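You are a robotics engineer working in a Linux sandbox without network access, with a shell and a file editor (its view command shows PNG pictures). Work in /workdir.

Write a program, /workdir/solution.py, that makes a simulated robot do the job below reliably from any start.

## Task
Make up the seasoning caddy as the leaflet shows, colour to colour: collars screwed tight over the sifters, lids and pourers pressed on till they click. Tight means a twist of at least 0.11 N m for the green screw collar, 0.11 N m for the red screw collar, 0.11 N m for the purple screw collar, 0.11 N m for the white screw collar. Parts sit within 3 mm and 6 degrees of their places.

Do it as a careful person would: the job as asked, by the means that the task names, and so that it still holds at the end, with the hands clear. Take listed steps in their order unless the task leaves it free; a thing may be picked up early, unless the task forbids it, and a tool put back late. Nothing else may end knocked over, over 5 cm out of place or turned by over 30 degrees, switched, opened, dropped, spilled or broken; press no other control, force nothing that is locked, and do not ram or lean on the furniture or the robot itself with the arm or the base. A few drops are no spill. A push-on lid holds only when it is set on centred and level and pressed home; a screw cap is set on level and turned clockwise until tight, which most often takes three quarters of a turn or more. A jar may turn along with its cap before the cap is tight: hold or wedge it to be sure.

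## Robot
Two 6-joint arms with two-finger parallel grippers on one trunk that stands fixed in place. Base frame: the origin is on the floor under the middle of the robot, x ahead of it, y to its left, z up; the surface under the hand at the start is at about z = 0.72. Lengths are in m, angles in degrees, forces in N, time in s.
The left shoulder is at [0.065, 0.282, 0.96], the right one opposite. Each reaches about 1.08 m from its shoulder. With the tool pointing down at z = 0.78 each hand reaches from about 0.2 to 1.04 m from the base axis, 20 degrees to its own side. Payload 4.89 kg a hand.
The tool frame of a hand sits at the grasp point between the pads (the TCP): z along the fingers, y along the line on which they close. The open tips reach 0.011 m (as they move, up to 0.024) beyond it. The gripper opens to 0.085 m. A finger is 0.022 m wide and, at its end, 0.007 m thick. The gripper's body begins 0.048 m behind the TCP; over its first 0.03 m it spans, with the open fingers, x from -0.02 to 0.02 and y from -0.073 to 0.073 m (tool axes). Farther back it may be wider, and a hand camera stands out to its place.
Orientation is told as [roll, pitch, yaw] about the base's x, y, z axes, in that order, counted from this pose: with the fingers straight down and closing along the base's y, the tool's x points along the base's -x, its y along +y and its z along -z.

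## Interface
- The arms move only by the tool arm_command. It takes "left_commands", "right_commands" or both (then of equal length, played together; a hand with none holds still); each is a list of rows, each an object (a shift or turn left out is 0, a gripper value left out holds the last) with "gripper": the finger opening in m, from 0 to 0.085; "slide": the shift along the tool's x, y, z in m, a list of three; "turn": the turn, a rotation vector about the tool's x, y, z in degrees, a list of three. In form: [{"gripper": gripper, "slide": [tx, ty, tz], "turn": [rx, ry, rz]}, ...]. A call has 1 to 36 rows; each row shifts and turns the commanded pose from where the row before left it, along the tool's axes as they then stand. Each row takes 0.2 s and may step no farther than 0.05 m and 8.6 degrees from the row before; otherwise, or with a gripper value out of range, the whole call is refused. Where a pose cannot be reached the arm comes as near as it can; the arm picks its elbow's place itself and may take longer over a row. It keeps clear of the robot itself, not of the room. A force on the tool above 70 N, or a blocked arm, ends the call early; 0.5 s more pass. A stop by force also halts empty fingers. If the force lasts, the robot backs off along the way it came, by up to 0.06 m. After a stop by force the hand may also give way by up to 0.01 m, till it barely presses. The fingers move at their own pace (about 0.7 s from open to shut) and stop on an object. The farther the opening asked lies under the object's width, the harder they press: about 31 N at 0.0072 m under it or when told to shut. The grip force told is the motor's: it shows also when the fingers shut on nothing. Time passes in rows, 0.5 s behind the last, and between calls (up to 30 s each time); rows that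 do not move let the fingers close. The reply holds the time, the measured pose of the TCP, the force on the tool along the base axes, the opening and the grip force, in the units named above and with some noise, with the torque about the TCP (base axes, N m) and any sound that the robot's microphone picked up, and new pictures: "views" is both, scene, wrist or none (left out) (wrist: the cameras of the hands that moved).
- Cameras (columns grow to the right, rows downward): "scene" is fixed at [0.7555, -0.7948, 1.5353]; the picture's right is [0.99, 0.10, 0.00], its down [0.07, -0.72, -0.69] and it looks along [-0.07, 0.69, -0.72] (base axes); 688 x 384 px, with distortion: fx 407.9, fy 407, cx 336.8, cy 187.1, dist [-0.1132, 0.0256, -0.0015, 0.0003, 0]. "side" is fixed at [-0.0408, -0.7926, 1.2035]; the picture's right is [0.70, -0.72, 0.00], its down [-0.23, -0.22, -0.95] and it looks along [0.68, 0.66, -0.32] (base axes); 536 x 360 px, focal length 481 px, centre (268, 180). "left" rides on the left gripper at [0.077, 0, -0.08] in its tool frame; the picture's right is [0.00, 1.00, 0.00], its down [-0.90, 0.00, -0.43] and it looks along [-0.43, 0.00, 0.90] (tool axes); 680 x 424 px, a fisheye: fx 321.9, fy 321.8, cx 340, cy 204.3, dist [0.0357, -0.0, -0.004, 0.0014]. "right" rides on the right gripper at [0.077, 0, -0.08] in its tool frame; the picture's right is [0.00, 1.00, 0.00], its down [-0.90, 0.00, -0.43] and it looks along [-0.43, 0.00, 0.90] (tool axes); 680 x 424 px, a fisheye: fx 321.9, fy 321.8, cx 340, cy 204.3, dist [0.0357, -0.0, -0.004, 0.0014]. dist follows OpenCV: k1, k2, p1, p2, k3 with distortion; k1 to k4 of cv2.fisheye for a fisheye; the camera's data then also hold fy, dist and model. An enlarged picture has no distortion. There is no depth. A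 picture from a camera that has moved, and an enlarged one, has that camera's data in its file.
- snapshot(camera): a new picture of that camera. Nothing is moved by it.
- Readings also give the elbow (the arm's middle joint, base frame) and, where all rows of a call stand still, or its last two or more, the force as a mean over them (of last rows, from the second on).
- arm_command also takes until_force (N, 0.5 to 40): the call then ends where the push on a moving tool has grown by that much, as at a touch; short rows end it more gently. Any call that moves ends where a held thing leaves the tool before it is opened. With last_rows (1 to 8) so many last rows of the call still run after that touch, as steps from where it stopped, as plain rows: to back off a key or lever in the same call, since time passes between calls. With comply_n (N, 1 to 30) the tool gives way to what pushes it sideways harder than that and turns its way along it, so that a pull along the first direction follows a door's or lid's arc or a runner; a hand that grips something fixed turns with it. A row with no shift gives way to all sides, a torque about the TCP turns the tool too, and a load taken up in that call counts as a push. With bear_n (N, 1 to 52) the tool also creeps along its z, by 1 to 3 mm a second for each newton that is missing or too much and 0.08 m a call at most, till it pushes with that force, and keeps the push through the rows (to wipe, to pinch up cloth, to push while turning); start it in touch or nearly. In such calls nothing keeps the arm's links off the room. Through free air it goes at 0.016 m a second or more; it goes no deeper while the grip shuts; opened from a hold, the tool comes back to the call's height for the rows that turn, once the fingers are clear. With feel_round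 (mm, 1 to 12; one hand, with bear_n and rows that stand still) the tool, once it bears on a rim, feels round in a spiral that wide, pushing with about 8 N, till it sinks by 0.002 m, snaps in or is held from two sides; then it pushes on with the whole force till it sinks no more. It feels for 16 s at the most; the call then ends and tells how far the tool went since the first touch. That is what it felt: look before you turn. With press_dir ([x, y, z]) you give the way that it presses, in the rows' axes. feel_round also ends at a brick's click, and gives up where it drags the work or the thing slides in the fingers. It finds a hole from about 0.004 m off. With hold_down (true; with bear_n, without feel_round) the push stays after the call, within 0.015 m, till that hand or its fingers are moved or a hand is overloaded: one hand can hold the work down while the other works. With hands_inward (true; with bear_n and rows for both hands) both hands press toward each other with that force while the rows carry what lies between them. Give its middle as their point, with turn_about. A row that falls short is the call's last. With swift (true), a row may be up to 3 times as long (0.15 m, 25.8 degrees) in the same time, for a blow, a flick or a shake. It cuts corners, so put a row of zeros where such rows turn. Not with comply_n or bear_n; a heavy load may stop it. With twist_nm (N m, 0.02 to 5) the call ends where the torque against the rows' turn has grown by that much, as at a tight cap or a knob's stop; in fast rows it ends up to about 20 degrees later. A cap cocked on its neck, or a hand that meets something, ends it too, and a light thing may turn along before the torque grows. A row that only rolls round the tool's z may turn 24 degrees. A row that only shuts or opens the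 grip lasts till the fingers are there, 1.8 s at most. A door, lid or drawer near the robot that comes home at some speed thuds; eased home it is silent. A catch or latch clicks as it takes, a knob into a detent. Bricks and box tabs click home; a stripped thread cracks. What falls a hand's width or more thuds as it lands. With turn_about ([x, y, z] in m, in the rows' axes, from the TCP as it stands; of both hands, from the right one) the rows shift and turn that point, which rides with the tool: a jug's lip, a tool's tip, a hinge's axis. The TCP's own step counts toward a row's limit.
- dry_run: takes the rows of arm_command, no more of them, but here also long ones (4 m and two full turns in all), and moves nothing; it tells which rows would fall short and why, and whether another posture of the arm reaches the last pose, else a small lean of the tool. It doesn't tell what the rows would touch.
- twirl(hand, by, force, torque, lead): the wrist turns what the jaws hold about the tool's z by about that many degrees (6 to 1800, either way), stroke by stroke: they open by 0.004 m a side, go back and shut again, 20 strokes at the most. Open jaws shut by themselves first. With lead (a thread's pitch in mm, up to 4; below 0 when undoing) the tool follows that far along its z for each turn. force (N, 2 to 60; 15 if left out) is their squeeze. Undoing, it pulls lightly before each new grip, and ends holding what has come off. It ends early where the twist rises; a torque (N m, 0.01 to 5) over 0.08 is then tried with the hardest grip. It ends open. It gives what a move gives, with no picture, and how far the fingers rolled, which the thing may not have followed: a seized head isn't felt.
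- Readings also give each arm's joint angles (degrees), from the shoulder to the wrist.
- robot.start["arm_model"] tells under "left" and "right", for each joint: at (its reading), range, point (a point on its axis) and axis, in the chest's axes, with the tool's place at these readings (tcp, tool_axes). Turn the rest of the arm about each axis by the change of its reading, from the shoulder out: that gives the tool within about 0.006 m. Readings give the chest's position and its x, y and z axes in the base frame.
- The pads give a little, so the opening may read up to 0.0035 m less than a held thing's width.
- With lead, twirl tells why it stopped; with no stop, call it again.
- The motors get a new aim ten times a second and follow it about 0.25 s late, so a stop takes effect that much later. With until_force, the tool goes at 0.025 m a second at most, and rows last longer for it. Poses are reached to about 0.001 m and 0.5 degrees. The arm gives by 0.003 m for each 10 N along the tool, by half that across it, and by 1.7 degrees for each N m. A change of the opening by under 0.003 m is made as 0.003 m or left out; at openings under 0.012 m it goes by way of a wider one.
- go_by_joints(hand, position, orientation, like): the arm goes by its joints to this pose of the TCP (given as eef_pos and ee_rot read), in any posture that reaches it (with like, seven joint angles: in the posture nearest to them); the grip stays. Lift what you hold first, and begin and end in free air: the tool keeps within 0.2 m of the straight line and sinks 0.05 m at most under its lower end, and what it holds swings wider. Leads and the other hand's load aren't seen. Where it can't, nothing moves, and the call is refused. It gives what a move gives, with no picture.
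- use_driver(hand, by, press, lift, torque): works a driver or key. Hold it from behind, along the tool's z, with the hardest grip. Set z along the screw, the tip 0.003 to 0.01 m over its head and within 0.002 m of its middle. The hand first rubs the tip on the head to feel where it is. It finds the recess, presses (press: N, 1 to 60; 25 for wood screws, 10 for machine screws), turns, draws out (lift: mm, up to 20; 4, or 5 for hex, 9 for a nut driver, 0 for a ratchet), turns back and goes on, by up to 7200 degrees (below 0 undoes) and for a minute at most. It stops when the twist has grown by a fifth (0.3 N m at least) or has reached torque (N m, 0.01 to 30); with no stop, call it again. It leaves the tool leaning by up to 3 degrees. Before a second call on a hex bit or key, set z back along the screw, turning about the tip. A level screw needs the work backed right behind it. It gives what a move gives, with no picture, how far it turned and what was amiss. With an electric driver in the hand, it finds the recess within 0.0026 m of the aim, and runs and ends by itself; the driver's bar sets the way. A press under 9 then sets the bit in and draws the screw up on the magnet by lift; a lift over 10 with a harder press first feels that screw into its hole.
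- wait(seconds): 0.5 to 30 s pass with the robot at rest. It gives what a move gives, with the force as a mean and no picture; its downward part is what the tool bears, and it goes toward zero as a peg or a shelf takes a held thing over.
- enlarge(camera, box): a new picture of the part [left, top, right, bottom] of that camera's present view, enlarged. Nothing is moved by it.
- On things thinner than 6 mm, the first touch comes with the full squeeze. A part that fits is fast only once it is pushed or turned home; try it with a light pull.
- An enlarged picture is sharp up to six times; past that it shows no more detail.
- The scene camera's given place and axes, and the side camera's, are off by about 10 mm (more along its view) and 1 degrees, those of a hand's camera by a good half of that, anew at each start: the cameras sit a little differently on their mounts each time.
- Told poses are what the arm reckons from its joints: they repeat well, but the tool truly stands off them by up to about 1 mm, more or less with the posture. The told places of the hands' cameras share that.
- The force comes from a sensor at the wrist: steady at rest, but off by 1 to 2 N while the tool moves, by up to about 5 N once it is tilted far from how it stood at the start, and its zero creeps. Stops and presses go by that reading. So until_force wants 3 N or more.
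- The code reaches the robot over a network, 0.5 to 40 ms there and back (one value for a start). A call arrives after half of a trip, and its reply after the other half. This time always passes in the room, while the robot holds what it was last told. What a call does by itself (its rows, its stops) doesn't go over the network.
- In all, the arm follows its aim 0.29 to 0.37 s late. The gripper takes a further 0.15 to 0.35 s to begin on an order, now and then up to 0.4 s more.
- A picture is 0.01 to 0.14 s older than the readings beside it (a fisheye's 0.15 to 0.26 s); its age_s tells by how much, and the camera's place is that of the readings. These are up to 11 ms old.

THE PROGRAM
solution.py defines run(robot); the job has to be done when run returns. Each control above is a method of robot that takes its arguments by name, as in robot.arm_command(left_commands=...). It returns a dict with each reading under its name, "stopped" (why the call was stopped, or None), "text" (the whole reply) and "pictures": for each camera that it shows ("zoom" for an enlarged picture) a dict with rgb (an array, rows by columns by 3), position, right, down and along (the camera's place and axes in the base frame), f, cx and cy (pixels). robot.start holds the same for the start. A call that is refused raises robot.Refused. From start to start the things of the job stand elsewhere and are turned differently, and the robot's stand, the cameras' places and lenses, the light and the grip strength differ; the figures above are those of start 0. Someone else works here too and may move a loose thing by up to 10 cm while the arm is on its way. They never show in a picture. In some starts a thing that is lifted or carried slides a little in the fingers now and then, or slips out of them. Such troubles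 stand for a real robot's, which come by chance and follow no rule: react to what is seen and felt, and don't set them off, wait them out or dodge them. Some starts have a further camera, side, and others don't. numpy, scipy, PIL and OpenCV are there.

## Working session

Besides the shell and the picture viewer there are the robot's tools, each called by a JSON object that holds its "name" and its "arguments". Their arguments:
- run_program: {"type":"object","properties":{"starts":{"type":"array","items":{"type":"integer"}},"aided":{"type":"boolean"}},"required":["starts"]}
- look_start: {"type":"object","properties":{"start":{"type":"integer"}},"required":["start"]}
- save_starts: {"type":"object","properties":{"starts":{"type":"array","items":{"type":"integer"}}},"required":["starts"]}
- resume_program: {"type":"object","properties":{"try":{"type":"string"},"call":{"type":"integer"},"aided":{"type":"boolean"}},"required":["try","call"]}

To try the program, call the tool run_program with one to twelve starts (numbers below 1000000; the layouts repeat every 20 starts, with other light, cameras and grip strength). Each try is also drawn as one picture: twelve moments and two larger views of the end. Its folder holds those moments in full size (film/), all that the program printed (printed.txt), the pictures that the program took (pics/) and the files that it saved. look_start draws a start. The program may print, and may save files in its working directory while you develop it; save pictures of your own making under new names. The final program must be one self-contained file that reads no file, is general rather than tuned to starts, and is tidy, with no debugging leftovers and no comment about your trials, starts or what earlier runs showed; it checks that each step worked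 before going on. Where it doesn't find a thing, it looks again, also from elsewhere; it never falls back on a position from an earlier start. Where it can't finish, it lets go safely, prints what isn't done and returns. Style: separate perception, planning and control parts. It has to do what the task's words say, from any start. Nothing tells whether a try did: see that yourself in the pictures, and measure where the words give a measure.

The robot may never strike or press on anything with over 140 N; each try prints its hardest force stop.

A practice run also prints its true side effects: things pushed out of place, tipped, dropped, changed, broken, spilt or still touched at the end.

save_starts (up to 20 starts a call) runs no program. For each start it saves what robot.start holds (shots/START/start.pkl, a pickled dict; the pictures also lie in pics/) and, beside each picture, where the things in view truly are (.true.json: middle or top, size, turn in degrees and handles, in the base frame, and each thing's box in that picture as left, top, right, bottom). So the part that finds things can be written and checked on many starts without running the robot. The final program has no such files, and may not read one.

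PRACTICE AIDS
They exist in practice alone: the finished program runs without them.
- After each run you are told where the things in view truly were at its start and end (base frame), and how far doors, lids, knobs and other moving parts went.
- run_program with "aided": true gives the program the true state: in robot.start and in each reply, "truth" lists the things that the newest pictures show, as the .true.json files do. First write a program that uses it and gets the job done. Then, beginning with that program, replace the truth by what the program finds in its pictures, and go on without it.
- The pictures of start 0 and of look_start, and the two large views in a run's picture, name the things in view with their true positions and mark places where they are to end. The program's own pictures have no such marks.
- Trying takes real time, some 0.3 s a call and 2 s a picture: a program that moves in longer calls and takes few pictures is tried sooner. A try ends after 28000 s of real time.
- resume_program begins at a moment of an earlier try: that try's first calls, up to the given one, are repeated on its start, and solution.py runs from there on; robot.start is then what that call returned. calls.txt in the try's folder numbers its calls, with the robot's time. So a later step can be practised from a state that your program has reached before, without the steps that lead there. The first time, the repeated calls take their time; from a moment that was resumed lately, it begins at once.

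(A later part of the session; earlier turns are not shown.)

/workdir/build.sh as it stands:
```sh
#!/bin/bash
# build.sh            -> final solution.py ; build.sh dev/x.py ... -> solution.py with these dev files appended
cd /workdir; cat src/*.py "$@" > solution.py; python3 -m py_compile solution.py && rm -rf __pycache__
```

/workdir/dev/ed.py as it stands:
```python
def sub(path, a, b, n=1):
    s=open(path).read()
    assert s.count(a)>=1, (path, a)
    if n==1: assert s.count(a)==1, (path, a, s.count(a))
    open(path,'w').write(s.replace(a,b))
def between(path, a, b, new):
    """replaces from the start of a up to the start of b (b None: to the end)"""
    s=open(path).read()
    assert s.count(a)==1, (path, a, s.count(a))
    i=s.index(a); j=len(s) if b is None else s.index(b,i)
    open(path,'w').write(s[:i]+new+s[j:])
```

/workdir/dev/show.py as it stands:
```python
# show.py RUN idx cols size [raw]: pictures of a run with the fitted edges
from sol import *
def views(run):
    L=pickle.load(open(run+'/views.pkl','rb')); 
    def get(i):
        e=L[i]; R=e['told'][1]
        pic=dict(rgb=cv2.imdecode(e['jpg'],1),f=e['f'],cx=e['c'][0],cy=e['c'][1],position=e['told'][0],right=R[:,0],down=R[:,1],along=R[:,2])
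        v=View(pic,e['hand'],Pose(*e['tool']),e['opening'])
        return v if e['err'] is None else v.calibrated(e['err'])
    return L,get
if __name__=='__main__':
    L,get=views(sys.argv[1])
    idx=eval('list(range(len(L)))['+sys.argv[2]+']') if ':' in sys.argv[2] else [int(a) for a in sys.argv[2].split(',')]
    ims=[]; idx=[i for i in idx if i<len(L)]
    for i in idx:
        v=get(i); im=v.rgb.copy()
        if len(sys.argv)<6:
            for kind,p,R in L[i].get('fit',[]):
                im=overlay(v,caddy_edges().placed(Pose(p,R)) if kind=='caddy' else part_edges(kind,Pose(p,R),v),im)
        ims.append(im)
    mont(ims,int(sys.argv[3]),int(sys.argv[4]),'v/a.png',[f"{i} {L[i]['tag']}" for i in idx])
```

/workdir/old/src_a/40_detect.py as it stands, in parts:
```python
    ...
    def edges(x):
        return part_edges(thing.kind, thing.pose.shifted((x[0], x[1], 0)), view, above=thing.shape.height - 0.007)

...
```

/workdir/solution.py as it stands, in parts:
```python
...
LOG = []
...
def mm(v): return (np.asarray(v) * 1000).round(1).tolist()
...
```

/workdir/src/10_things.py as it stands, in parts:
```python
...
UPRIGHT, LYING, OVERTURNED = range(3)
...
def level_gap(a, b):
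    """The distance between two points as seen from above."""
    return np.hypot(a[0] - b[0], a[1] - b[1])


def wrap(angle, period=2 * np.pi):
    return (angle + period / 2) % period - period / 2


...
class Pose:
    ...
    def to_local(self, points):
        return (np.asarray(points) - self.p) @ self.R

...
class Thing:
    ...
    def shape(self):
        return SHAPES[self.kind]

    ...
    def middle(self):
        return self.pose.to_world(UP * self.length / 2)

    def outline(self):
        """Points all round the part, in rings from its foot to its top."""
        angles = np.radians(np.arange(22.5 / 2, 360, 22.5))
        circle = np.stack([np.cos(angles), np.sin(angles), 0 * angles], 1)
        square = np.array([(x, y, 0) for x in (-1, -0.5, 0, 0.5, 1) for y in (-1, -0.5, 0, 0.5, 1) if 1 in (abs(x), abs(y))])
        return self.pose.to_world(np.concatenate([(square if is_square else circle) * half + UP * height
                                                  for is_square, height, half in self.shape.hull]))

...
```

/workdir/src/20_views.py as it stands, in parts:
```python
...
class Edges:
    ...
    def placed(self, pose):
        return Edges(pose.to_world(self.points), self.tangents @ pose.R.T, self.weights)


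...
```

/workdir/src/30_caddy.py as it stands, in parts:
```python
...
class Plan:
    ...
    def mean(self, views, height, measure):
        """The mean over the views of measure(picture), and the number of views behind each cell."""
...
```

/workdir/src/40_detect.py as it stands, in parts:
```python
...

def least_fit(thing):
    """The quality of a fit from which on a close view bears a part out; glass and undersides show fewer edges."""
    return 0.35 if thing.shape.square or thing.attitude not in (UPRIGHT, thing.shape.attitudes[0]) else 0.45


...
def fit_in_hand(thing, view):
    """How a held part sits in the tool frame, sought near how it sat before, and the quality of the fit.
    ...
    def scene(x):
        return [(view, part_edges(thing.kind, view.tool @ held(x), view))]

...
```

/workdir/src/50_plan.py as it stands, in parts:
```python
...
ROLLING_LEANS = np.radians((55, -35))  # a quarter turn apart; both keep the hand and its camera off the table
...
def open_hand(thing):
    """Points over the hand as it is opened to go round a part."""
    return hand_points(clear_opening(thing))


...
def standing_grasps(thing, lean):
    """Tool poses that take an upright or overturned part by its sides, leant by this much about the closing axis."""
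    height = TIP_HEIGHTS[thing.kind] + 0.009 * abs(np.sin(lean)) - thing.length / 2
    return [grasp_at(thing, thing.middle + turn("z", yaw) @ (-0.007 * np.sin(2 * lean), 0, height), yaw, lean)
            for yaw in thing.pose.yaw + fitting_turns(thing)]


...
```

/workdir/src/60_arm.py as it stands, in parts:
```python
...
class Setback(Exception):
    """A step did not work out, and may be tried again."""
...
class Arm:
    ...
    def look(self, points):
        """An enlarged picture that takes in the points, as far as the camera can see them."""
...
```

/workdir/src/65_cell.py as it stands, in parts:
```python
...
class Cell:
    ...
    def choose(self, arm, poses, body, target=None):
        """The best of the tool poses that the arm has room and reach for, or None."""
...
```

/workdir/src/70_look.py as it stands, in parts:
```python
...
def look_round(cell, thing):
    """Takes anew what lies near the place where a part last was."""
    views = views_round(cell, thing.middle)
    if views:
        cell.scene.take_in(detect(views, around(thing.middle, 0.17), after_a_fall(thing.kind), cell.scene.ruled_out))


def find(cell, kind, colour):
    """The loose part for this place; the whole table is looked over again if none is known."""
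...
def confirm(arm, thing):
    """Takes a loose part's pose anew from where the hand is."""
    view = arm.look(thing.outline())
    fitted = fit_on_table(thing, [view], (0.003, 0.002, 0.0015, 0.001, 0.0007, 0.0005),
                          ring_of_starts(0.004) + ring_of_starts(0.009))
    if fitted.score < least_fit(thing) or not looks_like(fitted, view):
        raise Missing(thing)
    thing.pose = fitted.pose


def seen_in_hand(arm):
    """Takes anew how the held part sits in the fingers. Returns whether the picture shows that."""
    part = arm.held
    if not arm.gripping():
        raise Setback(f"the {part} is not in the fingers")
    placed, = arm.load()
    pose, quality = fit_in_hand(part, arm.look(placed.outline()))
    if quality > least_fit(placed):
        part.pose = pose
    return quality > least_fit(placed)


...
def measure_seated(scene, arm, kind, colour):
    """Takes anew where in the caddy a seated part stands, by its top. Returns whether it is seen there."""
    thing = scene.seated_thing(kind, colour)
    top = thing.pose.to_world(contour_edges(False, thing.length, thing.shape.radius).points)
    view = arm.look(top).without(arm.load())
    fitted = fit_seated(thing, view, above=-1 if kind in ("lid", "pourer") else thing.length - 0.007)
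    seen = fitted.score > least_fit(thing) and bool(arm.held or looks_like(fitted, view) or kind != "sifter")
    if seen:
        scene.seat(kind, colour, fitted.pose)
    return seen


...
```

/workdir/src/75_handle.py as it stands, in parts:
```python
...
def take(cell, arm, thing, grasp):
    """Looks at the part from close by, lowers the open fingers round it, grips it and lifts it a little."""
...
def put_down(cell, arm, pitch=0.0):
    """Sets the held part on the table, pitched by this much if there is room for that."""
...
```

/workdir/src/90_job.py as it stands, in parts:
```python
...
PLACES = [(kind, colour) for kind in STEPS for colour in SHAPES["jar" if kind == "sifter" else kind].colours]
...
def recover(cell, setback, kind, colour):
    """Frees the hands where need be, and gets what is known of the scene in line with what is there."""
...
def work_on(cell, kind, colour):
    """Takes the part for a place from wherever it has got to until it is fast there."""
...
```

```bash
cd /workdir; export PYTHONPATH=$PYTHONPATH:dev; cat > dev/t21.py <<'EOF'
from st import *
import glob
for run in sorted(glob.glob('runs/025_start*')):
    L,get=views(run); out=[]; B=[];S=[]
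    for i in (30,60,100,150,178):
        if i>=len(L): continue
        v=get(i); s=v.smooth; p=(s[:-5]+s[2:-3]+s[5:])/3; sl=np.linalg.norm(p[:,2:]-p[:,:-2],axis=2); b=p[:,1:-1].mean(2); B.append(b.ravel()); S.append(sl.ravel())
    B=np.concatenate(B);S=np.concatenate(S)
    print(run[5:],[(lo,round(float(np.percentile(S[(B>=lo)&(B<hi)],60)),2)) for lo,hi in ((0,15),(15,30),(30,60),(60,100),(100,150),(150,250)) if ((B>=lo)&(B<hi)).sum()>500])
EOF
python3 dev/t21.py
```

```text
025_start32 [(15, 4.16), (30, 1.09), (60, 1.79), (100, 1.18), (150, 1.06)]
025_start33 [(0, 2.63), (15, 1.85), (30, 1.34), (60, 1.61), (100, 1.29), (150, 2.45)]
025_start34 [(0, 3.81), (15, 1.48), (30, 1.2), (60, 0.96), (100, 1.75), (150, 1.97)]
025_start35 [(0, 3.77), (15, 3.72), (30, 1.76), (60, 2.16), (100, 1.76), (150, 2.21)]
025_start36 [(0, 3.65), (15, 1.16), (30, 1.09), (60, 1.29), (100, 1.02), (150, 1.4)]
025_start37 [(0, 1.69), (15, 0.86), (30, 1.55), (60, 0.92), (100, 0.88), (150, 2.07)]
025_start38 [(0, 1.05), (15, 1.24), (30, 1.53), (60, 1.89), (100, 1.26), (150, 2.08)]
025_start39 [(0, 1.69), (15, 1.12), (30, 1.41), (60, 1.61), (100, 1.27), (150, 1.82)]
025_start40 [(0, 1.59), (15, 1.22), (30, 1.33), (60, 2.15), (100, 1.57), (150, 1.57)]
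025_start41 [(0, 2.63), (15, 0.75), (30, 0.93), (60, 1.11), (100, 0.82), (150, 0.89)]
025_start42 [(0, 2.54), (15, 1.84), (30, 1.69), (60, 1.9), (100, 1.36), (150, 1.65)]
025_start43 [(0, 2.86), (15, 1.38), (30, 1.24), (60, 1.46), (100, 1.14), (150, 1.78)]
```

```bash
cd /workdir; export PYTHONPATH=$PYTHONPATH:dev; python3 - <<'EOF'
from ed import *
sub('src/40_detect.py','''def least_fit(thing):
    """The quality of a fit from which on a close view bears a part out; glass and undersides show fewer edges."""
    return 0.35 if thing.shape.square or thing.attitude not in (UPRIGHT, thing.shape.attitudes[0]) else 0.45
''','''def least_fit(thing, view):
    """The quality of a fit from which on a close view bears a part out; undersides, flanks and glass show few edges."""
    if thing.pose.to_local(view.camera.p)[2] < 0:
        return 0.28
    return 0.35 if thing.shape.square or thing.attitude != UPRIGHT else 0.45
''')
sub('src/70_look.py','fitted.score < least_fit(thing) or','fitted.score < least_fit(thing, view) or')
sub('src/70_look.py','''    pose, quality = fit_in_hand(part, arm.look(placed.outline()))
    if quality > least_fit(placed):
        part.pose = pose
    return quality > least_fit(placed)
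''','''    view = arm.look(placed.outline())
    pose, quality = fit_in_hand(part, view)
    seen = quality > least_fit(placed, view)
    if seen:
        part.pose = pose
    return seen
''')
sub('src/70_look.py','fitted.score > least_fit(thing) and','fitted.score > least_fit(thing, view) and')
EOF
grep -n least_fit src/*.py
cat > dev/e10.py <<'EOF'
def nearest(cell, kind, colour, point):
    c = [t for t in cell.scene.loose if t.kind == kind and t.colour == colour and level_gap(t.middle, point) < 0.15]
    return min(c, key=lambda t: level_gap(t.middle, point), default=None)
def grab(cell, thing, ways):
    for grasps, lean in ways:
        for arm in sorted(cell.arms, key=lambda arm: level_gap(arm.chain.base, thing.middle)):
            g = cell.choose(arm, grasps, open_hand(thing), thing.middle)
            if g:
                take(cell, arm, thing, g); return arm, lean
    raise Setback('no roll grasp')
def seen(cell, thing, note):
    old = cell.scene.loose[0]
    cell.scene.loose.remove(old)
    n = len(LOG); look_round(cell, old); new = nearest(cell, thing.kind, thing.colour, old.middle)
    print(note, str(thing), 'pics', n, old.middle[:2].round(3), 'want', old.attitude, 'got', new and (new.attitude, mm(new.middle - old.middle)[:2], round(np.degrees(wrap(new.heading - old.heading))), round(float(new.score), 2)))
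    if new is None or new.attitude != old.attitude or abs(wrap(new.heading - old.heading)) > 0.3:
        cell.scene.loose = [old] + [t for t in cell.scene.loose if level_gap(t.middle, old.middle) > 0.04]; return old
    return new
def assemble(cell):
    k = int(cell.scene.caddy.p[0] * 1e4) % 2
    for kind, colour in ((('jar', 'white'), ('jar', 'red'), ('cruet', 'brown')), (('jar', 'purple'), ('jar', 'green'), ('cruet', 'yellow')))[k]:
        try:
            thing = find(cell, kind, colour)
            arm, lean = grab(cell, thing, [(standing_grasps(thing, l), l) for l in ROLLING_LEANS])
            put_down(cell, arm, -np.sign(lean) * np.pi / 2); seen(cell, thing, 'laid')
            work_on(cell, kind, colour); print(' seated', kind, colour)
        except Exception as e:
            print('FAILED', kind, colour, 'pic', len(LOG), repr(e), traceback.format_exc().splitlines()[-5:-2:2])
            try: recover(cell, e, kind, colour)
            except Exception as e: print('FAILED again', repr(e)); break
    cell.done.update(PLACES)
EOF
./build.sh dev/hook.py dev/e10.py
```

```text
src/40_detect.py:218:def least_fit(thing, view):
src/70_look.py:152:    if fitted.score < least_fit(thing, view) or not looks_like(fitted, view):
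src/70_look.py:165:    seen = quality > least_fit(placed, view)
src/70_look.py:182:    seen = fitted.score > least_fit(thing, view) and bool(arm.held or looks_like(fitted, view) or kind != "sifter")
```

{"name": "run_program", "arguments": {"starts": [12,13,14,15,17,18]}}

```text
start 12: the program ran to its end; ended at 501 s after 304 calls; force stops 0; side effects: none; picture: runs/026_start12/film.png
truly, at the start (base frame, m): oak caddy middle [0.615, -0.15, 0.739], turned -90.0 degrees; oregano jar middle [0.761, -0.306, 0.763], turned 135.0 degrees; steel sifter middle [0.755, -0.032, 0.725], turned -167.0 degrees; chilli jar middle [0.369, -0.308, 0.763], turned 57.0 degrees; steel sifter middle [0.634, 0.129, 0.725], turned 65.0 degrees; garlic jar middle [0.721, -0.439, 0.763], turned 141.0 degrees; steel sifter middle [0.519, 0.187, 0.725], turned -42.0 degrees; parmesan jar middle [0.483, -0.452, 0.763], turned -106.0 degrees; steel sifter middle [0.818, 0.111, 0.725], turned 16.0 degrees; oil cruet middle [0.822, -0.447, 0.783], turned -179.0 degrees; vinegar cruet middle [0.646, -0.343, 0.783], turned 45.0 degrees; green screw collar middle [0.741, 0.135, 0.731], turned -119.0 degrees; green shaker lid middle [0.642, 0.207, 0.725], turned -44.0 degrees; red screw collar middle [0.388, 0.115, 0.731], turned -101.0 degrees; red shaker lid middle [0.533, 0.078, 0.725], turned 90.0 degrees; purple screw collar middle [0.341, -0.02, 0.731], turned 58.0 degrees
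truly, at the end (base frame, m): oak caddy middle [0.615, -0.15, 0.739], turned -90.0 degrees; oregano jar middle [0.761, -0.306, 0.763], turned 135.0 degrees; steel sifter middle [0.755, -0.032, 0.725], turned -167.0 degrees; chilli jar middle [0.573, -0.233, 0.773], turned 0.0 degrees; steel sifter middle [0.634, 0.129, 0.725], turned 65.0 degrees; garlic jar middle [0.721, -0.439, 0.763], turned 141.0 degrees; steel sifter middle [0.519, 0.187, 0.725], turned -42.0 degrees; parmesan jar middle [0.448, -0.374, 0.763], turned -142.0 degrees; steel sifter middle [0.818, 0.111, 0.725], turned 16.0 degrees; oil cruet middle [0.822, -0.447, 0.783], turned -179.0 degrees; vinegar cruet middle [0.656, -0.15, 0.793], turned 180.0 degrees; green screw collar middle [0.741, 0.135, 0.731], turned -119.0 degrees; green shaker lid middle [0.642, 0.207, 0.725], turned -44.0 degrees; red screw collar middle [0.388, 0.115, 0.731], turned -101.0 degrees; red shaker lid middle [0.533, 0.078, 0.725], turned 90.0 degrees; purple screw collar middle [0.341, -0.02, 0.731], turned 58.0 degrees
FAILED jar white pic 31 Setback('the right arm was stopped: stopped in row 11 (right hand): the held thing left the tool; the commanded pose is now the measured one') ['    arm.move(pose, pace=0.7 if arm.held else 1.0)', '  File "solution.py", line 1504, in move']
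laid red jar pics 38 [ 0.421 -0.172] want 1 got (1, [-1.0, -0.5], 0, 1.19)
 seated jar red
laid brown cruet pics 56 [ 0.564 -0.396] want 1 got None
 seated cruet brown
The caddy is made up.

start 13: the program ran to its end; ended at 562 s after 343 calls; force stops 0; side effects: none; picture: runs/026_start13/film.png
truly, at the start (base frame, m): oak caddy middle [0.665, -0.15, 0.739], turned -90.0 degrees; oregano jar middle [0.552, -0.352, 0.763], turned -164.0 degrees; steel sifter middle [0.7, 0.021, 0.725], turned 169.0 degrees; chilli jar middle [0.801, -0.295, 0.763], turned 77.0 degrees; steel sifter middle [0.439, -0.054, 0.725], turned 121.0 degrees; garlic jar middle [0.527, -0.44, 0.763], turned -157.0 degrees; steel sifter middle [0.802, 0.061, 0.725], turned -107.0 degrees; parmesan jar middle [0.527, -0.141, 0.763], turned 60.0 degrees; steel sifter middle [0.894, 0.105, 0.725], turned 28.0 degrees; oil cruet middle [0.941, -0.42, 0.783], turned 71.0 degrees; vinegar cruet middle [0.657, -0.359, 0.783], turned -132.0 degrees; green screw collar middle [0.74, 0.197, 0.731], turned 100.0 degrees; green shaker lid middle [0.827, 0.131, 0.725], turned 15.0 degrees; red screw collar middle [0.54, 0.175, 0.731], turned -64.0 degrees; red shaker lid middle [0.799, -0.013, 0.725], turned -104.0 degrees; purple screw collar middle [0.917, 0.188, 0.731], turned -28.0 degrees
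truly, at the end (base frame, m): oak caddy middle [0.665, -0.15, 0.739], turned -90.0 degrees; oregano jar middle [0.552, -0.352, 0.763], turned -164.0 degrees; steel sifter middle [0.7, 0.021, 0.725], turned 169.0 degrees; chilli jar middle [0.624, -0.232, 0.773], turned 0.0 degrees; steel sifter middle [0.439, -0.054, 0.725], turned 121.0 degrees; garlic jar middle [0.527, -0.44, 0.763], turned -157.0 degrees; steel sifter middle [0.802, 0.061, 0.725], turned -107.0 degrees; parmesan jar middle [0.706, -0.231, 0.773], turned 180.0 degrees; steel sifter middle [0.894, 0.105, 0.725], turned 28.0 degrees; oil cruet middle [0.941, -0.42, 0.783], turned 71.0 degrees; vinegar cruet middle [0.707, -0.151, 0.793], turned 0.0 degrees; green screw collar middle [0.74, 0.197, 0.731], turned 100.0 degrees; green shaker lid middle [0.827, 0.131, 0.725], turned 15.0 degrees; red screw collar middle [0.54, 0.175, 0.731], turned -64.0 degrees; red shaker lid middle [0.799, -0.013, 0.725], turned -104.0 degrees; purple screw collar middle [0.917, 0.188, 0.731], turned -28.0 degrees
laid white jar pics 32 [ 0.468 -0.236] want 1 got (1, [-0.6, -0.4], 0, 1.21)
 seated jar white
laid red jar pics 50 [ 0.468 -0.236] want 1 got (1, [-0.3, -0.4], 0, 1.21)
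 seated jar red
laid brown cruet pics 68 [ 0.468 -0.236] want 1 got None
 seated cruet brown
The caddy is made up.

start 14: the program ran to its end; ended at 635 s after 356 calls; force stops 0; side effects: none; picture: runs/026_start14/film.png
truly, at the start (base frame, m): oak caddy middle [0.486, -0.199, 0.739], turned -174.0 degrees; oregano jar middle [0.664, -0.356, 0.763], turned -37.0 degrees; steel sifter middle [0.387, -0.034, 0.725], turned 34.0 degrees; chilli jar middle [0.734, -0.491, 0.763], turned 156.0 degrees; steel sifter middle [0.781, 0.109, 0.725], turned -154.0 degrees; garlic jar middle [0.558, -0.42, 0.763], turned -6.0 degrees; steel sifter middle [0.667, 0.181, 0.725], turned 79.0 degrees; parmesan jar middle [0.336, -0.355, 0.763], turned -33.0 degrees; steel sifter middle [0.387, 0.127, 0.725], turned -9.0 degrees; oil cruet middle [0.641, -0.47, 0.783], turned 90.0 degrees; vinegar cruet middle [0.394, -0.491, 0.783], turned -159.0 degrees; green screw collar middle [0.645, 0.104, 0.731], turned 70.0 degrees; green shaker lid middle [0.6, 0.191, 0.725], turned -167.0 degrees; red screw collar middle [0.563, 0.094, 0.731], turned 55.0 degrees; red shaker lid middle [0.834, 0.18, 0.725], turned 59.0 degrees; purple screw collar middle [0.52, 0.173, 0.731], turned 165.0 degrees
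truly, at the end (base frame, m): oak caddy middle [0.486, -0.199, 0.739], turned -174.0 degrees; oregano jar middle [0.564, -0.15, 0.773], turned -174.0 degrees; steel sifter middle [0.387, -0.034, 0.725], turned 34.0 degrees; chilli jar middle [0.734, -0.491, 0.763], turned 156.0 degrees; steel sifter middle [0.781, 0.109, 0.725], turned -154.0 degrees; garlic jar middle [0.571, -0.231, 0.773], turned 6.0 degrees; steel sifter middle [0.667, 0.181, 0.725], turned 79.0 degrees; parmesan jar middle [0.336, -0.355, 0.763], turned -33.0 degrees; steel sifter middle [0.387, 0.127, 0.725], turned -9.0 degrees; oil cruet middle [0.481, -0.157, 0.793], turned 6.0 degrees; vinegar cruet middle [0.394, -0.491, 0.783], turned -159.0 degrees; green screw collar middle [0.645, 0.104, 0.731], turned 70.0 degrees; green shaker lid middle [0.6, 0.191, 0.725], turned -167.0 degrees; red screw collar middle [0.563, 0.094, 0.731], turned 55.0 degrees; red shaker lid middle [0.834, 0.18, 0.725], turned 59.0 degrees; purple screw collar middle [0.52, 0.173, 0.731], turned 165.0 degrees
laid purple jar pics 32 [0.436 0.053] want 1 got (1, [-0.2, -0.7], 1, 1.15)
 seated jar purple
laid green jar pics 50 [ 0.664 -0.356] want 1 got (1, [0.2, 0.1], 0, 1.19)
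 seated jar green
laid yellow cruet pics 68 [ 0.559 -0.421] want 1 got (1, [-0.3, -0.2], 0, 1.16)
 seated cruet yellow
The caddy is made up.

start 15: the program ran to its end; ended at 559 s after 311 calls; force stops 0; side effects: none; picture: runs/026_start15/film.png
truly, at the start (base frame, m): oak caddy middle [0.615, -0.25, 0.739], turned -90.0 degrees; oregano jar middle [0.455, -0.375, 0.763], turned -39.0 degrees; steel sifter middle [0.47, -0.094, 0.725], turned -156.0 degrees; chilli jar middle [0.435, -0.503, 0.763], turned -72.0 degrees; steel sifter middle [0.632, -0.065, 0.725], turned 69.0 degrees; garlic jar middle [0.754, -0.568, 0.763], turned 155.0 degrees; steel sifter middle [0.694, 0.044, 0.725], turned 82.0 degrees; parmesan jar middle [0.532, -0.505, 0.763], turned -17.0 degrees; steel sifter middle [0.77, -0.066, 0.725], turned 69.0 degrees; oil cruet middle [0.685, -0.48, 0.783], turned 128.0 degrees; vinegar cruet middle [0.761, -0.388, 0.783], turned -168.0 degrees; green screw collar middle [0.552, -0.053, 0.731], turned -106.0 degrees; green shaker lid middle [0.465, 0.033, 0.725], turned -126.0 degrees; red screw collar middle [0.572, 0.017, 0.731], turned -97.0 degrees; red shaker lid middle [0.704, -0.035, 0.725], turned 77.0 degrees; purple screw collar middle [0.953, 0.024, 0.731], turned 44.0 degrees
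truly, at the end (base frame, m): oak caddy middle [0.615, -0.25, 0.739], turned -90.0 degrees; oregano jar middle [0.38, -0.036, 0.744], turned -54.0 degrees; steel sifter middle [0.47, -0.094, 0.725], turned -156.0 degrees; chilli jar middle [0.435, -0.503, 0.763], turned -72.0 degrees; steel sifter middle [0.632, -0.065, 0.725], turned 69.0 degrees; garlic jar middle [0.655, -0.168, 0.773], turned -90.0 degrees; steel sifter middle [0.694, 0.044, 0.725], turned 82.0 degrees; parmesan jar middle [0.532, -0.505, 0.763], turned -17.0 degrees; steel sifter middle [0.77, -0.066, 0.725], turned 69.0 degrees; oil cruet middle [0.574, -0.249, 0.793], turned -180.0 degrees; vinegar cruet middle [0.761, -0.388, 0.783], turned -168.0 degrees; green screw collar middle [0.552, -0.053, 0.731], turned -106.0 degrees; green shaker lid middle [0.465, 0.033, 0.725], turned -126.0 degrees; red screw collar middle [0.572, 0.017, 0.731], turned -97.0 degrees; red shaker lid middle [0.704, -0.035, 0.725], turned 77.0 degrees; purple screw collar middle [0.953, 0.024, 0.731], turned 44.0 degrees
laid purple jar pics 32 [ 0.355 -0.092] want 1 got (1, [0.5, -0.8], 1, 1.05)
 seated jar purple
laid green jar pics 50 [ 0.356 -0.091] want 1 got (1, [-1.0, -1.2], 0, 1.07)
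FAILED jar green pic 54 Missing('the green jar is not where it was') ['    confirm(arm, thing)', '  File "solution.py", line 1791, in confirm']
laid yellow cruet pics 61 [ 0.685 -0.48 ] want 1 got (1, [-1.0, -1.1], 0, 1.17)
 seated cruet yellow
The caddy is made up.

start 17: the program ran to its end; ended at 580 s after 320 calls; force stops 0; side effects: none; picture: runs/026_start17/film.png
truly, at the start (base frame, m): oak caddy middle [0.515, -0.15, 0.739], turned -90.0 degrees; oregano jar middle [0.525, -0.343, 0.763], turned -3.0 degrees; steel sifter middle [0.807, 0.131, 0.725], turned -138.0 degrees; chilli jar middle [0.374, -0.493, 0.763], turned 5.0 degrees; steel sifter middle [0.604, 0.056, 0.725], turned 96.0 degrees; garlic jar middle [0.658, -0.471, 0.763], turned 176.0 degrees; steel sifter middle [0.884, 0.144, 0.725], turned 129.0 degrees; parmesan jar middle [0.286, -0.241, 0.763], turned 167.0 degrees; steel sifter middle [0.668, 0.206, 0.725], turned -20.0 degrees; oil cruet middle [0.537, -0.474, 0.783], turned 27.0 degrees; vinegar cruet middle [0.38, -0.399, 0.783], turned 31.0 degrees; green screw collar middle [0.482, 0.11, 0.731], turned 13.0 degrees; green shaker lid middle [0.488, 0.198, 0.725], turned -72.0 degrees; red screw collar middle [0.415, 0.217, 0.731], turned 64.0 degrees; red shaker lid middle [0.666, -0.137, 0.725], turned -76.0 degrees; purple screw collar middle [0.646, -0.334, 0.731], turned 89.0 degrees
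truly, at the end (base frame, m): oak caddy middle [0.515, -0.15, 0.739], turned -90.0 degrees; oregano jar middle [0.388, 0.166, 0.763], turned 137.0 degrees; steel sifter middle [0.807, 0.131, 0.725], turned -138.0 degrees; chilli jar middle [0.374, -0.493, 0.763], turned 5.0 degrees; steel sifter middle [0.604, 0.056, 0.725], turned 96.0 degrees; garlic jar middle [0.556, -0.068, 0.773], turned -90.0 degrees; steel sifter middle [0.884, 0.144, 0.725], turned 129.0 degrees; parmesan jar middle [0.286, -0.241, 0.763], turned 167.0 degrees; steel sifter middle [0.668, 0.206, 0.725], turned -20.0 degrees; oil cruet middle [0.525, -0.345, 0.755], turned -90.0 degrees; vinegar cruet middle [0.38, -0.399, 0.783], turned 31.0 degrees; green screw collar middle [0.482, 0.11, 0.731], turned 13.0 degrees; green shaker lid middle [0.488, 0.198, 0.725], turned -72.0 degrees; red screw collar middle [0.415, 0.217, 0.731], turned 64.0 degrees; red shaker lid middle [0.666, -0.137, 0.725], turned -76.0 degrees; purple screw collar middle [0.646, -0.334, 0.731], turned 89.0 degrees
laid purple jar pics 32 [0.388 0.116] want 1 got (1, [-0.9, 0.0], 0, 1.07)
 seated jar purple
laid green jar pics 50 [0.388 0.116] want 1 got (1, [-1.1, 0.7], 1, 1.06)
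FAILED jar green pic 58 Missing('the green jar is not where it was') ['    confirm(arm, thing)', '  File "solution.py", line 1791, in confirm']
laid yellow cruet pics 65 [ 0.525 -0.343] want 1 got None
FAILED cruet yellow pic 69 Missing('the yellow cruet is not where it was') ['    confirm(arm, thing)', '  File "solution.py", line 1791, in confirm']
The caddy is made up.

start 18: the program ran to its end; ended at 610 s after 348 calls; force stops 0; side effects: none; picture: runs/026_start18/film.png
truly, at the start (base frame, m): oak caddy middle [0.565, -0.15, 0.739], turned -90.0 degrees; oregano jar middle [0.706, -0.252, 0.763], turned -131.0 degrees; steel sifter middle [0.411, 0.072, 0.725], turned 176.0 degrees; chilli jar middle [0.499, -0.467, 0.763], turned -74.0 degrees; steel sifter middle [0.651, 0.053, 0.725], turned 150.0 degrees; garlic jar middle [0.552, -0.36, 0.763], turned 124.0 degrees; steel sifter middle [0.762, 0.158, 0.725], turned 77.0 degrees; parmesan jar middle [0.386, -0.316, 0.763], turned -54.0 degrees; steel sifter middle [0.619, 0.12, 0.725], turned -133.0 degrees; oil cruet middle [0.664, -0.417, 0.783], turned -92.0 degrees; vinegar cruet middle [0.755, -0.457, 0.783], turned -102.0 degrees; green screw collar middle [0.583, 0.195, 0.731], turned -85.0 degrees; green shaker lid middle [0.482, 0.131, 0.725], turned 51.0 degrees; red screw collar middle [0.554, 0.039, 0.731], turned 65.0 degrees; red shaker lid middle [0.664, 0.213, 0.725], turned -144.0 degrees; purple screw collar middle [0.726, 0.083, 0.731], turned -7.0 degrees
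truly, at the end (base frame, m): oak caddy middle [0.565, -0.15, 0.739], turned -90.0 degrees; oregano jar middle [0.523, -0.068, 0.773], turned 90.0 degrees; steel sifter middle [0.411, 0.072, 0.725], turned 176.0 degrees; chilli jar middle [0.499, -0.467, 0.763], turned -74.0 degrees; steel sifter middle [0.651, 0.053, 0.725], turned 150.0 degrees; garlic jar middle [0.605, -0.068, 0.773], turned 90.0 degrees; steel sifter middle [0.762, 0.158, 0.725], turned 77.0 degrees; parmesan jar middle [0.386, -0.316, 0.763], turned -54.0 degrees; steel sifter middle [0.619, 0.12, 0.725], turned -133.0 degrees; oil cruet middle [0.524, -0.15, 0.793], turned 90.0 degrees; vinegar cruet middle [0.755, -0.457, 0.783], turned -102.0 degrees; green screw collar middle [0.583, 0.195, 0.731], turned -85.0 degrees; green shaker lid middle [0.482, 0.131, 0.725], turned 51.0 degrees; red screw collar middle [0.554, 0.039, 0.731], turned 65.0 degrees; red shaker lid middle [0.664, 0.213, 0.725], turned -144.0 degrees; purple screw collar middle [0.726, 0.083, 0.731], turned -7.0 degrees
laid purple jar pics 32 [ 0.551 -0.359] want 1 got (1, [-1.0, 0.6], 0, 1.09)
 seated jar purple
laid green jar pics 50 [ 0.552 -0.359] want 1 got (1, [-0.9, 0.8], -1, 1.14)
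 seated jar green
laid yellow cruet pics 68 [ 0.551 -0.358] want 1 got (1, [-0.1, 0.3], 0, 1.13)
 seated cruet yellow
The caddy is made up.
```

```bash
cd /workdir; export PYTHONPATH=$PYTHONPATH:dev; cat dev/pick.py; grep -E "^ pic (5[0-9]|6[0-9])|^#" runs/026_start15/trace.txt | sed -n 14,40p | cut -c1-200; echo; grep -E "^ pic (5[0-9]|6[0-9])|^#|stopped" runs/026_start17/trace.txt | sed -n 18,60p | cut -c1-200; python3 dev/pick.py 4 400 026_start15:53 026_start17:57,64,65,68 026_start12:56,57 026_start13:68
```

```text
# pick.py cols size RUN:idx,idx ...: pictures of several runs with the fitted edges
from st import *
ims=[];tags=[]
for spec in sys.argv[3:]:
    run,idx=spec.split(':'); L,get=views('runs/'+run)
    for i in idx.split(','):
        raw=i.endswith('r'); i=int(i.rstrip('r')); v=get(i); im=v.rgb.copy()
        for kind,p,R in ([] if raw else L[i].get('fit',[])):
            im=overlay(v,caddy_edges().placed(Pose(p,R)) if kind=='caddy' else part_edges(kind,Pose(p,R),v),im)
        ims.append(im); tags.append(f"{run[-2:]} {i} {L[i]['tag']}")
mont(ims,int(sys.argv[1]),int(sys.argv[2]),'v/a.png',tags)
 pic 53 table green jar [392.6, -70.4, 744.0] d [0.6, -0.3] -0.3 q 0.13
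# 368.5 recover the green jar is not where it was jar green
# 368.5 look_round green jar
# 382.7 take right yellow cruet ([691.0, -488.6, 801.7], -52, 'lean', 55)
 pic 57 table yellow cruet [685.0, -479.4, 720.0] d [0.8, 0.5] -0.1 q 0.82
 pic 58 table yellow cruet [684.9, -479.7, 720.0] d [-0.1, -0.3] -0.0 q 0.78
 pic 59 hand yellow cruet [-61.7, 0.5, 55.6] d [0.0, 0.5, 0.0] [0.0, 0.0, -0.1] q 0.79 w 0.0479
# 420.0 put_down right -1.5707963267948966
 pic 60 hand yellow cruet [-61.7, 0.6, 55.6] d [-0.0, 0.1, 0.0] [0.0, 0.0, -0.1] q 0.72 w 0.0479
# 442.0 look_round yellow cruet
# 455.8 work_on cruet yellow
# 455.8 take right yellow cruet ([680.9, -483.9, 755.0], 48, 'lean', -35)
 pic 64 table yellow cruet [726.4, -433.4, 744.0] d [0.5, 0.4] 0.3 q 0.62
 pic 65 table yellow cruet [726.6, -432.9, 744.0] d [0.2, 0.5] 0.0 q 0.66
 pic 66 hand yellow cruet [-48.4, 0.2, 47.4] d [-0.2, 0.2, 0.0] [0.0, 0.0, -0.1] q 0.68 w 0.0479
# 491.8 put_down right 1.5707963267948966
 pic 67 hand yellow cruet [-48.4, 0.1, 47.4] d [-0.0, -0.0, 0.0] [-0.0, -0.0, 0.0] q 0.77 w 0.0479
# 515.8 take right yellow cruet ([684.9, -480.0, 803.5], -31, 'lean', 0)
 pic 68 table yellow cruet [685.4, -480.3, 720.0] d [0.5, -0.3] 0.4 q 0.83
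 pic 69 table yellow cruet [685.9, -480.7, 720.0] d [0.5, -0.4] -0.1 q 0.7
# 553.3 withdraw

 pic 53 table green jar [410.5, 151.5, 744.0] d [0.7, -2.1] -1.4 q 0.56
 pic 54 table green jar [410.3, 151.3, 744.0] d [-0.2, -0.2] 0.1 q 0.53
 pic 55 hand green jar [26.1, 0.8, 46.0] d [0.4, 0.8, -0.6] [-0.1, 0.7, -0.3] q 0.63 w 0.048
# 406.8 put_down left -1.5707963267948966
 pic 56 hand green jar [26.1, 1.1, 46.0] d [0.0, 0.3, 0.0] [0.0, -0.0, 0.0] q 0.64 w 0.048
    427.2 arm_command {'until_force': 4} [383.5, 119.1, 774.0] F [-0.8, 1.4, -0.2] T [-0.17, -0.12, -0.12] w 0.048 ['stopped in row 9 (left hand): UF']
# 437.1 take right green jar ([388.2, 115.8, 781.5], 48, 'lean', 0)
 pic 57 table green jar [397.1, 115.8, 720.0] d [8.9, -0.0] -0.1 q 0.18
# 447.2 recover the green jar is not where it was jar green
# 447.2 look_round green jar
# 460.2 take right yellow cruet ([546.8, -469.5, 801.7], 27, 'lean', 55)
 pic 61 table yellow cruet [537.2, -474.6, 720.0] d [0.3, -0.0] -0.3 q 0.8
 pic 62 table yellow cruet [537.2, -474.5, 720.0] d [-0.0, 0.1] 0.1 q 0.82
 pic 63 hand yellow cruet [-59.4, -0.2, 54.8] d [0.0, -0.2, 0.0] [0.0, 0.0, 0.1] q 0.81 w 0.048
# 489.0 put_down right -1.5707963267948966
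 pic 64 hand yellow cruet [-59.5, -0.2, 54.8] d [-0.0, -0.0, 0.0] [0.0, -0.0, 0.0] q 0.73 w 0.048
    505.1 arm_command {'until_force': 4} [524.5, -359.7, 763.8] F [1.1, -1.2, 0.3] T [0.16, 0.13, 0.06] w 0.048 ['stopped in row 7 (right hand): UF']
# 508.3 look_round yellow cruet
# 524.0 work_on cruet yellow
# 524.0 take right yellow cruet ([524.9, -352.2, 749.7], -93, 'lean', 55)
 pic 68 table yellow cruet [528.3, -276.0, 744.0] d [-0.5, 3.6] 0.2 q 0.26
# 546.6 recover the yellow cruet is not where it was cruet yellow
# 546.6 look_round yellow cruet
# 564.8 withdraw
```

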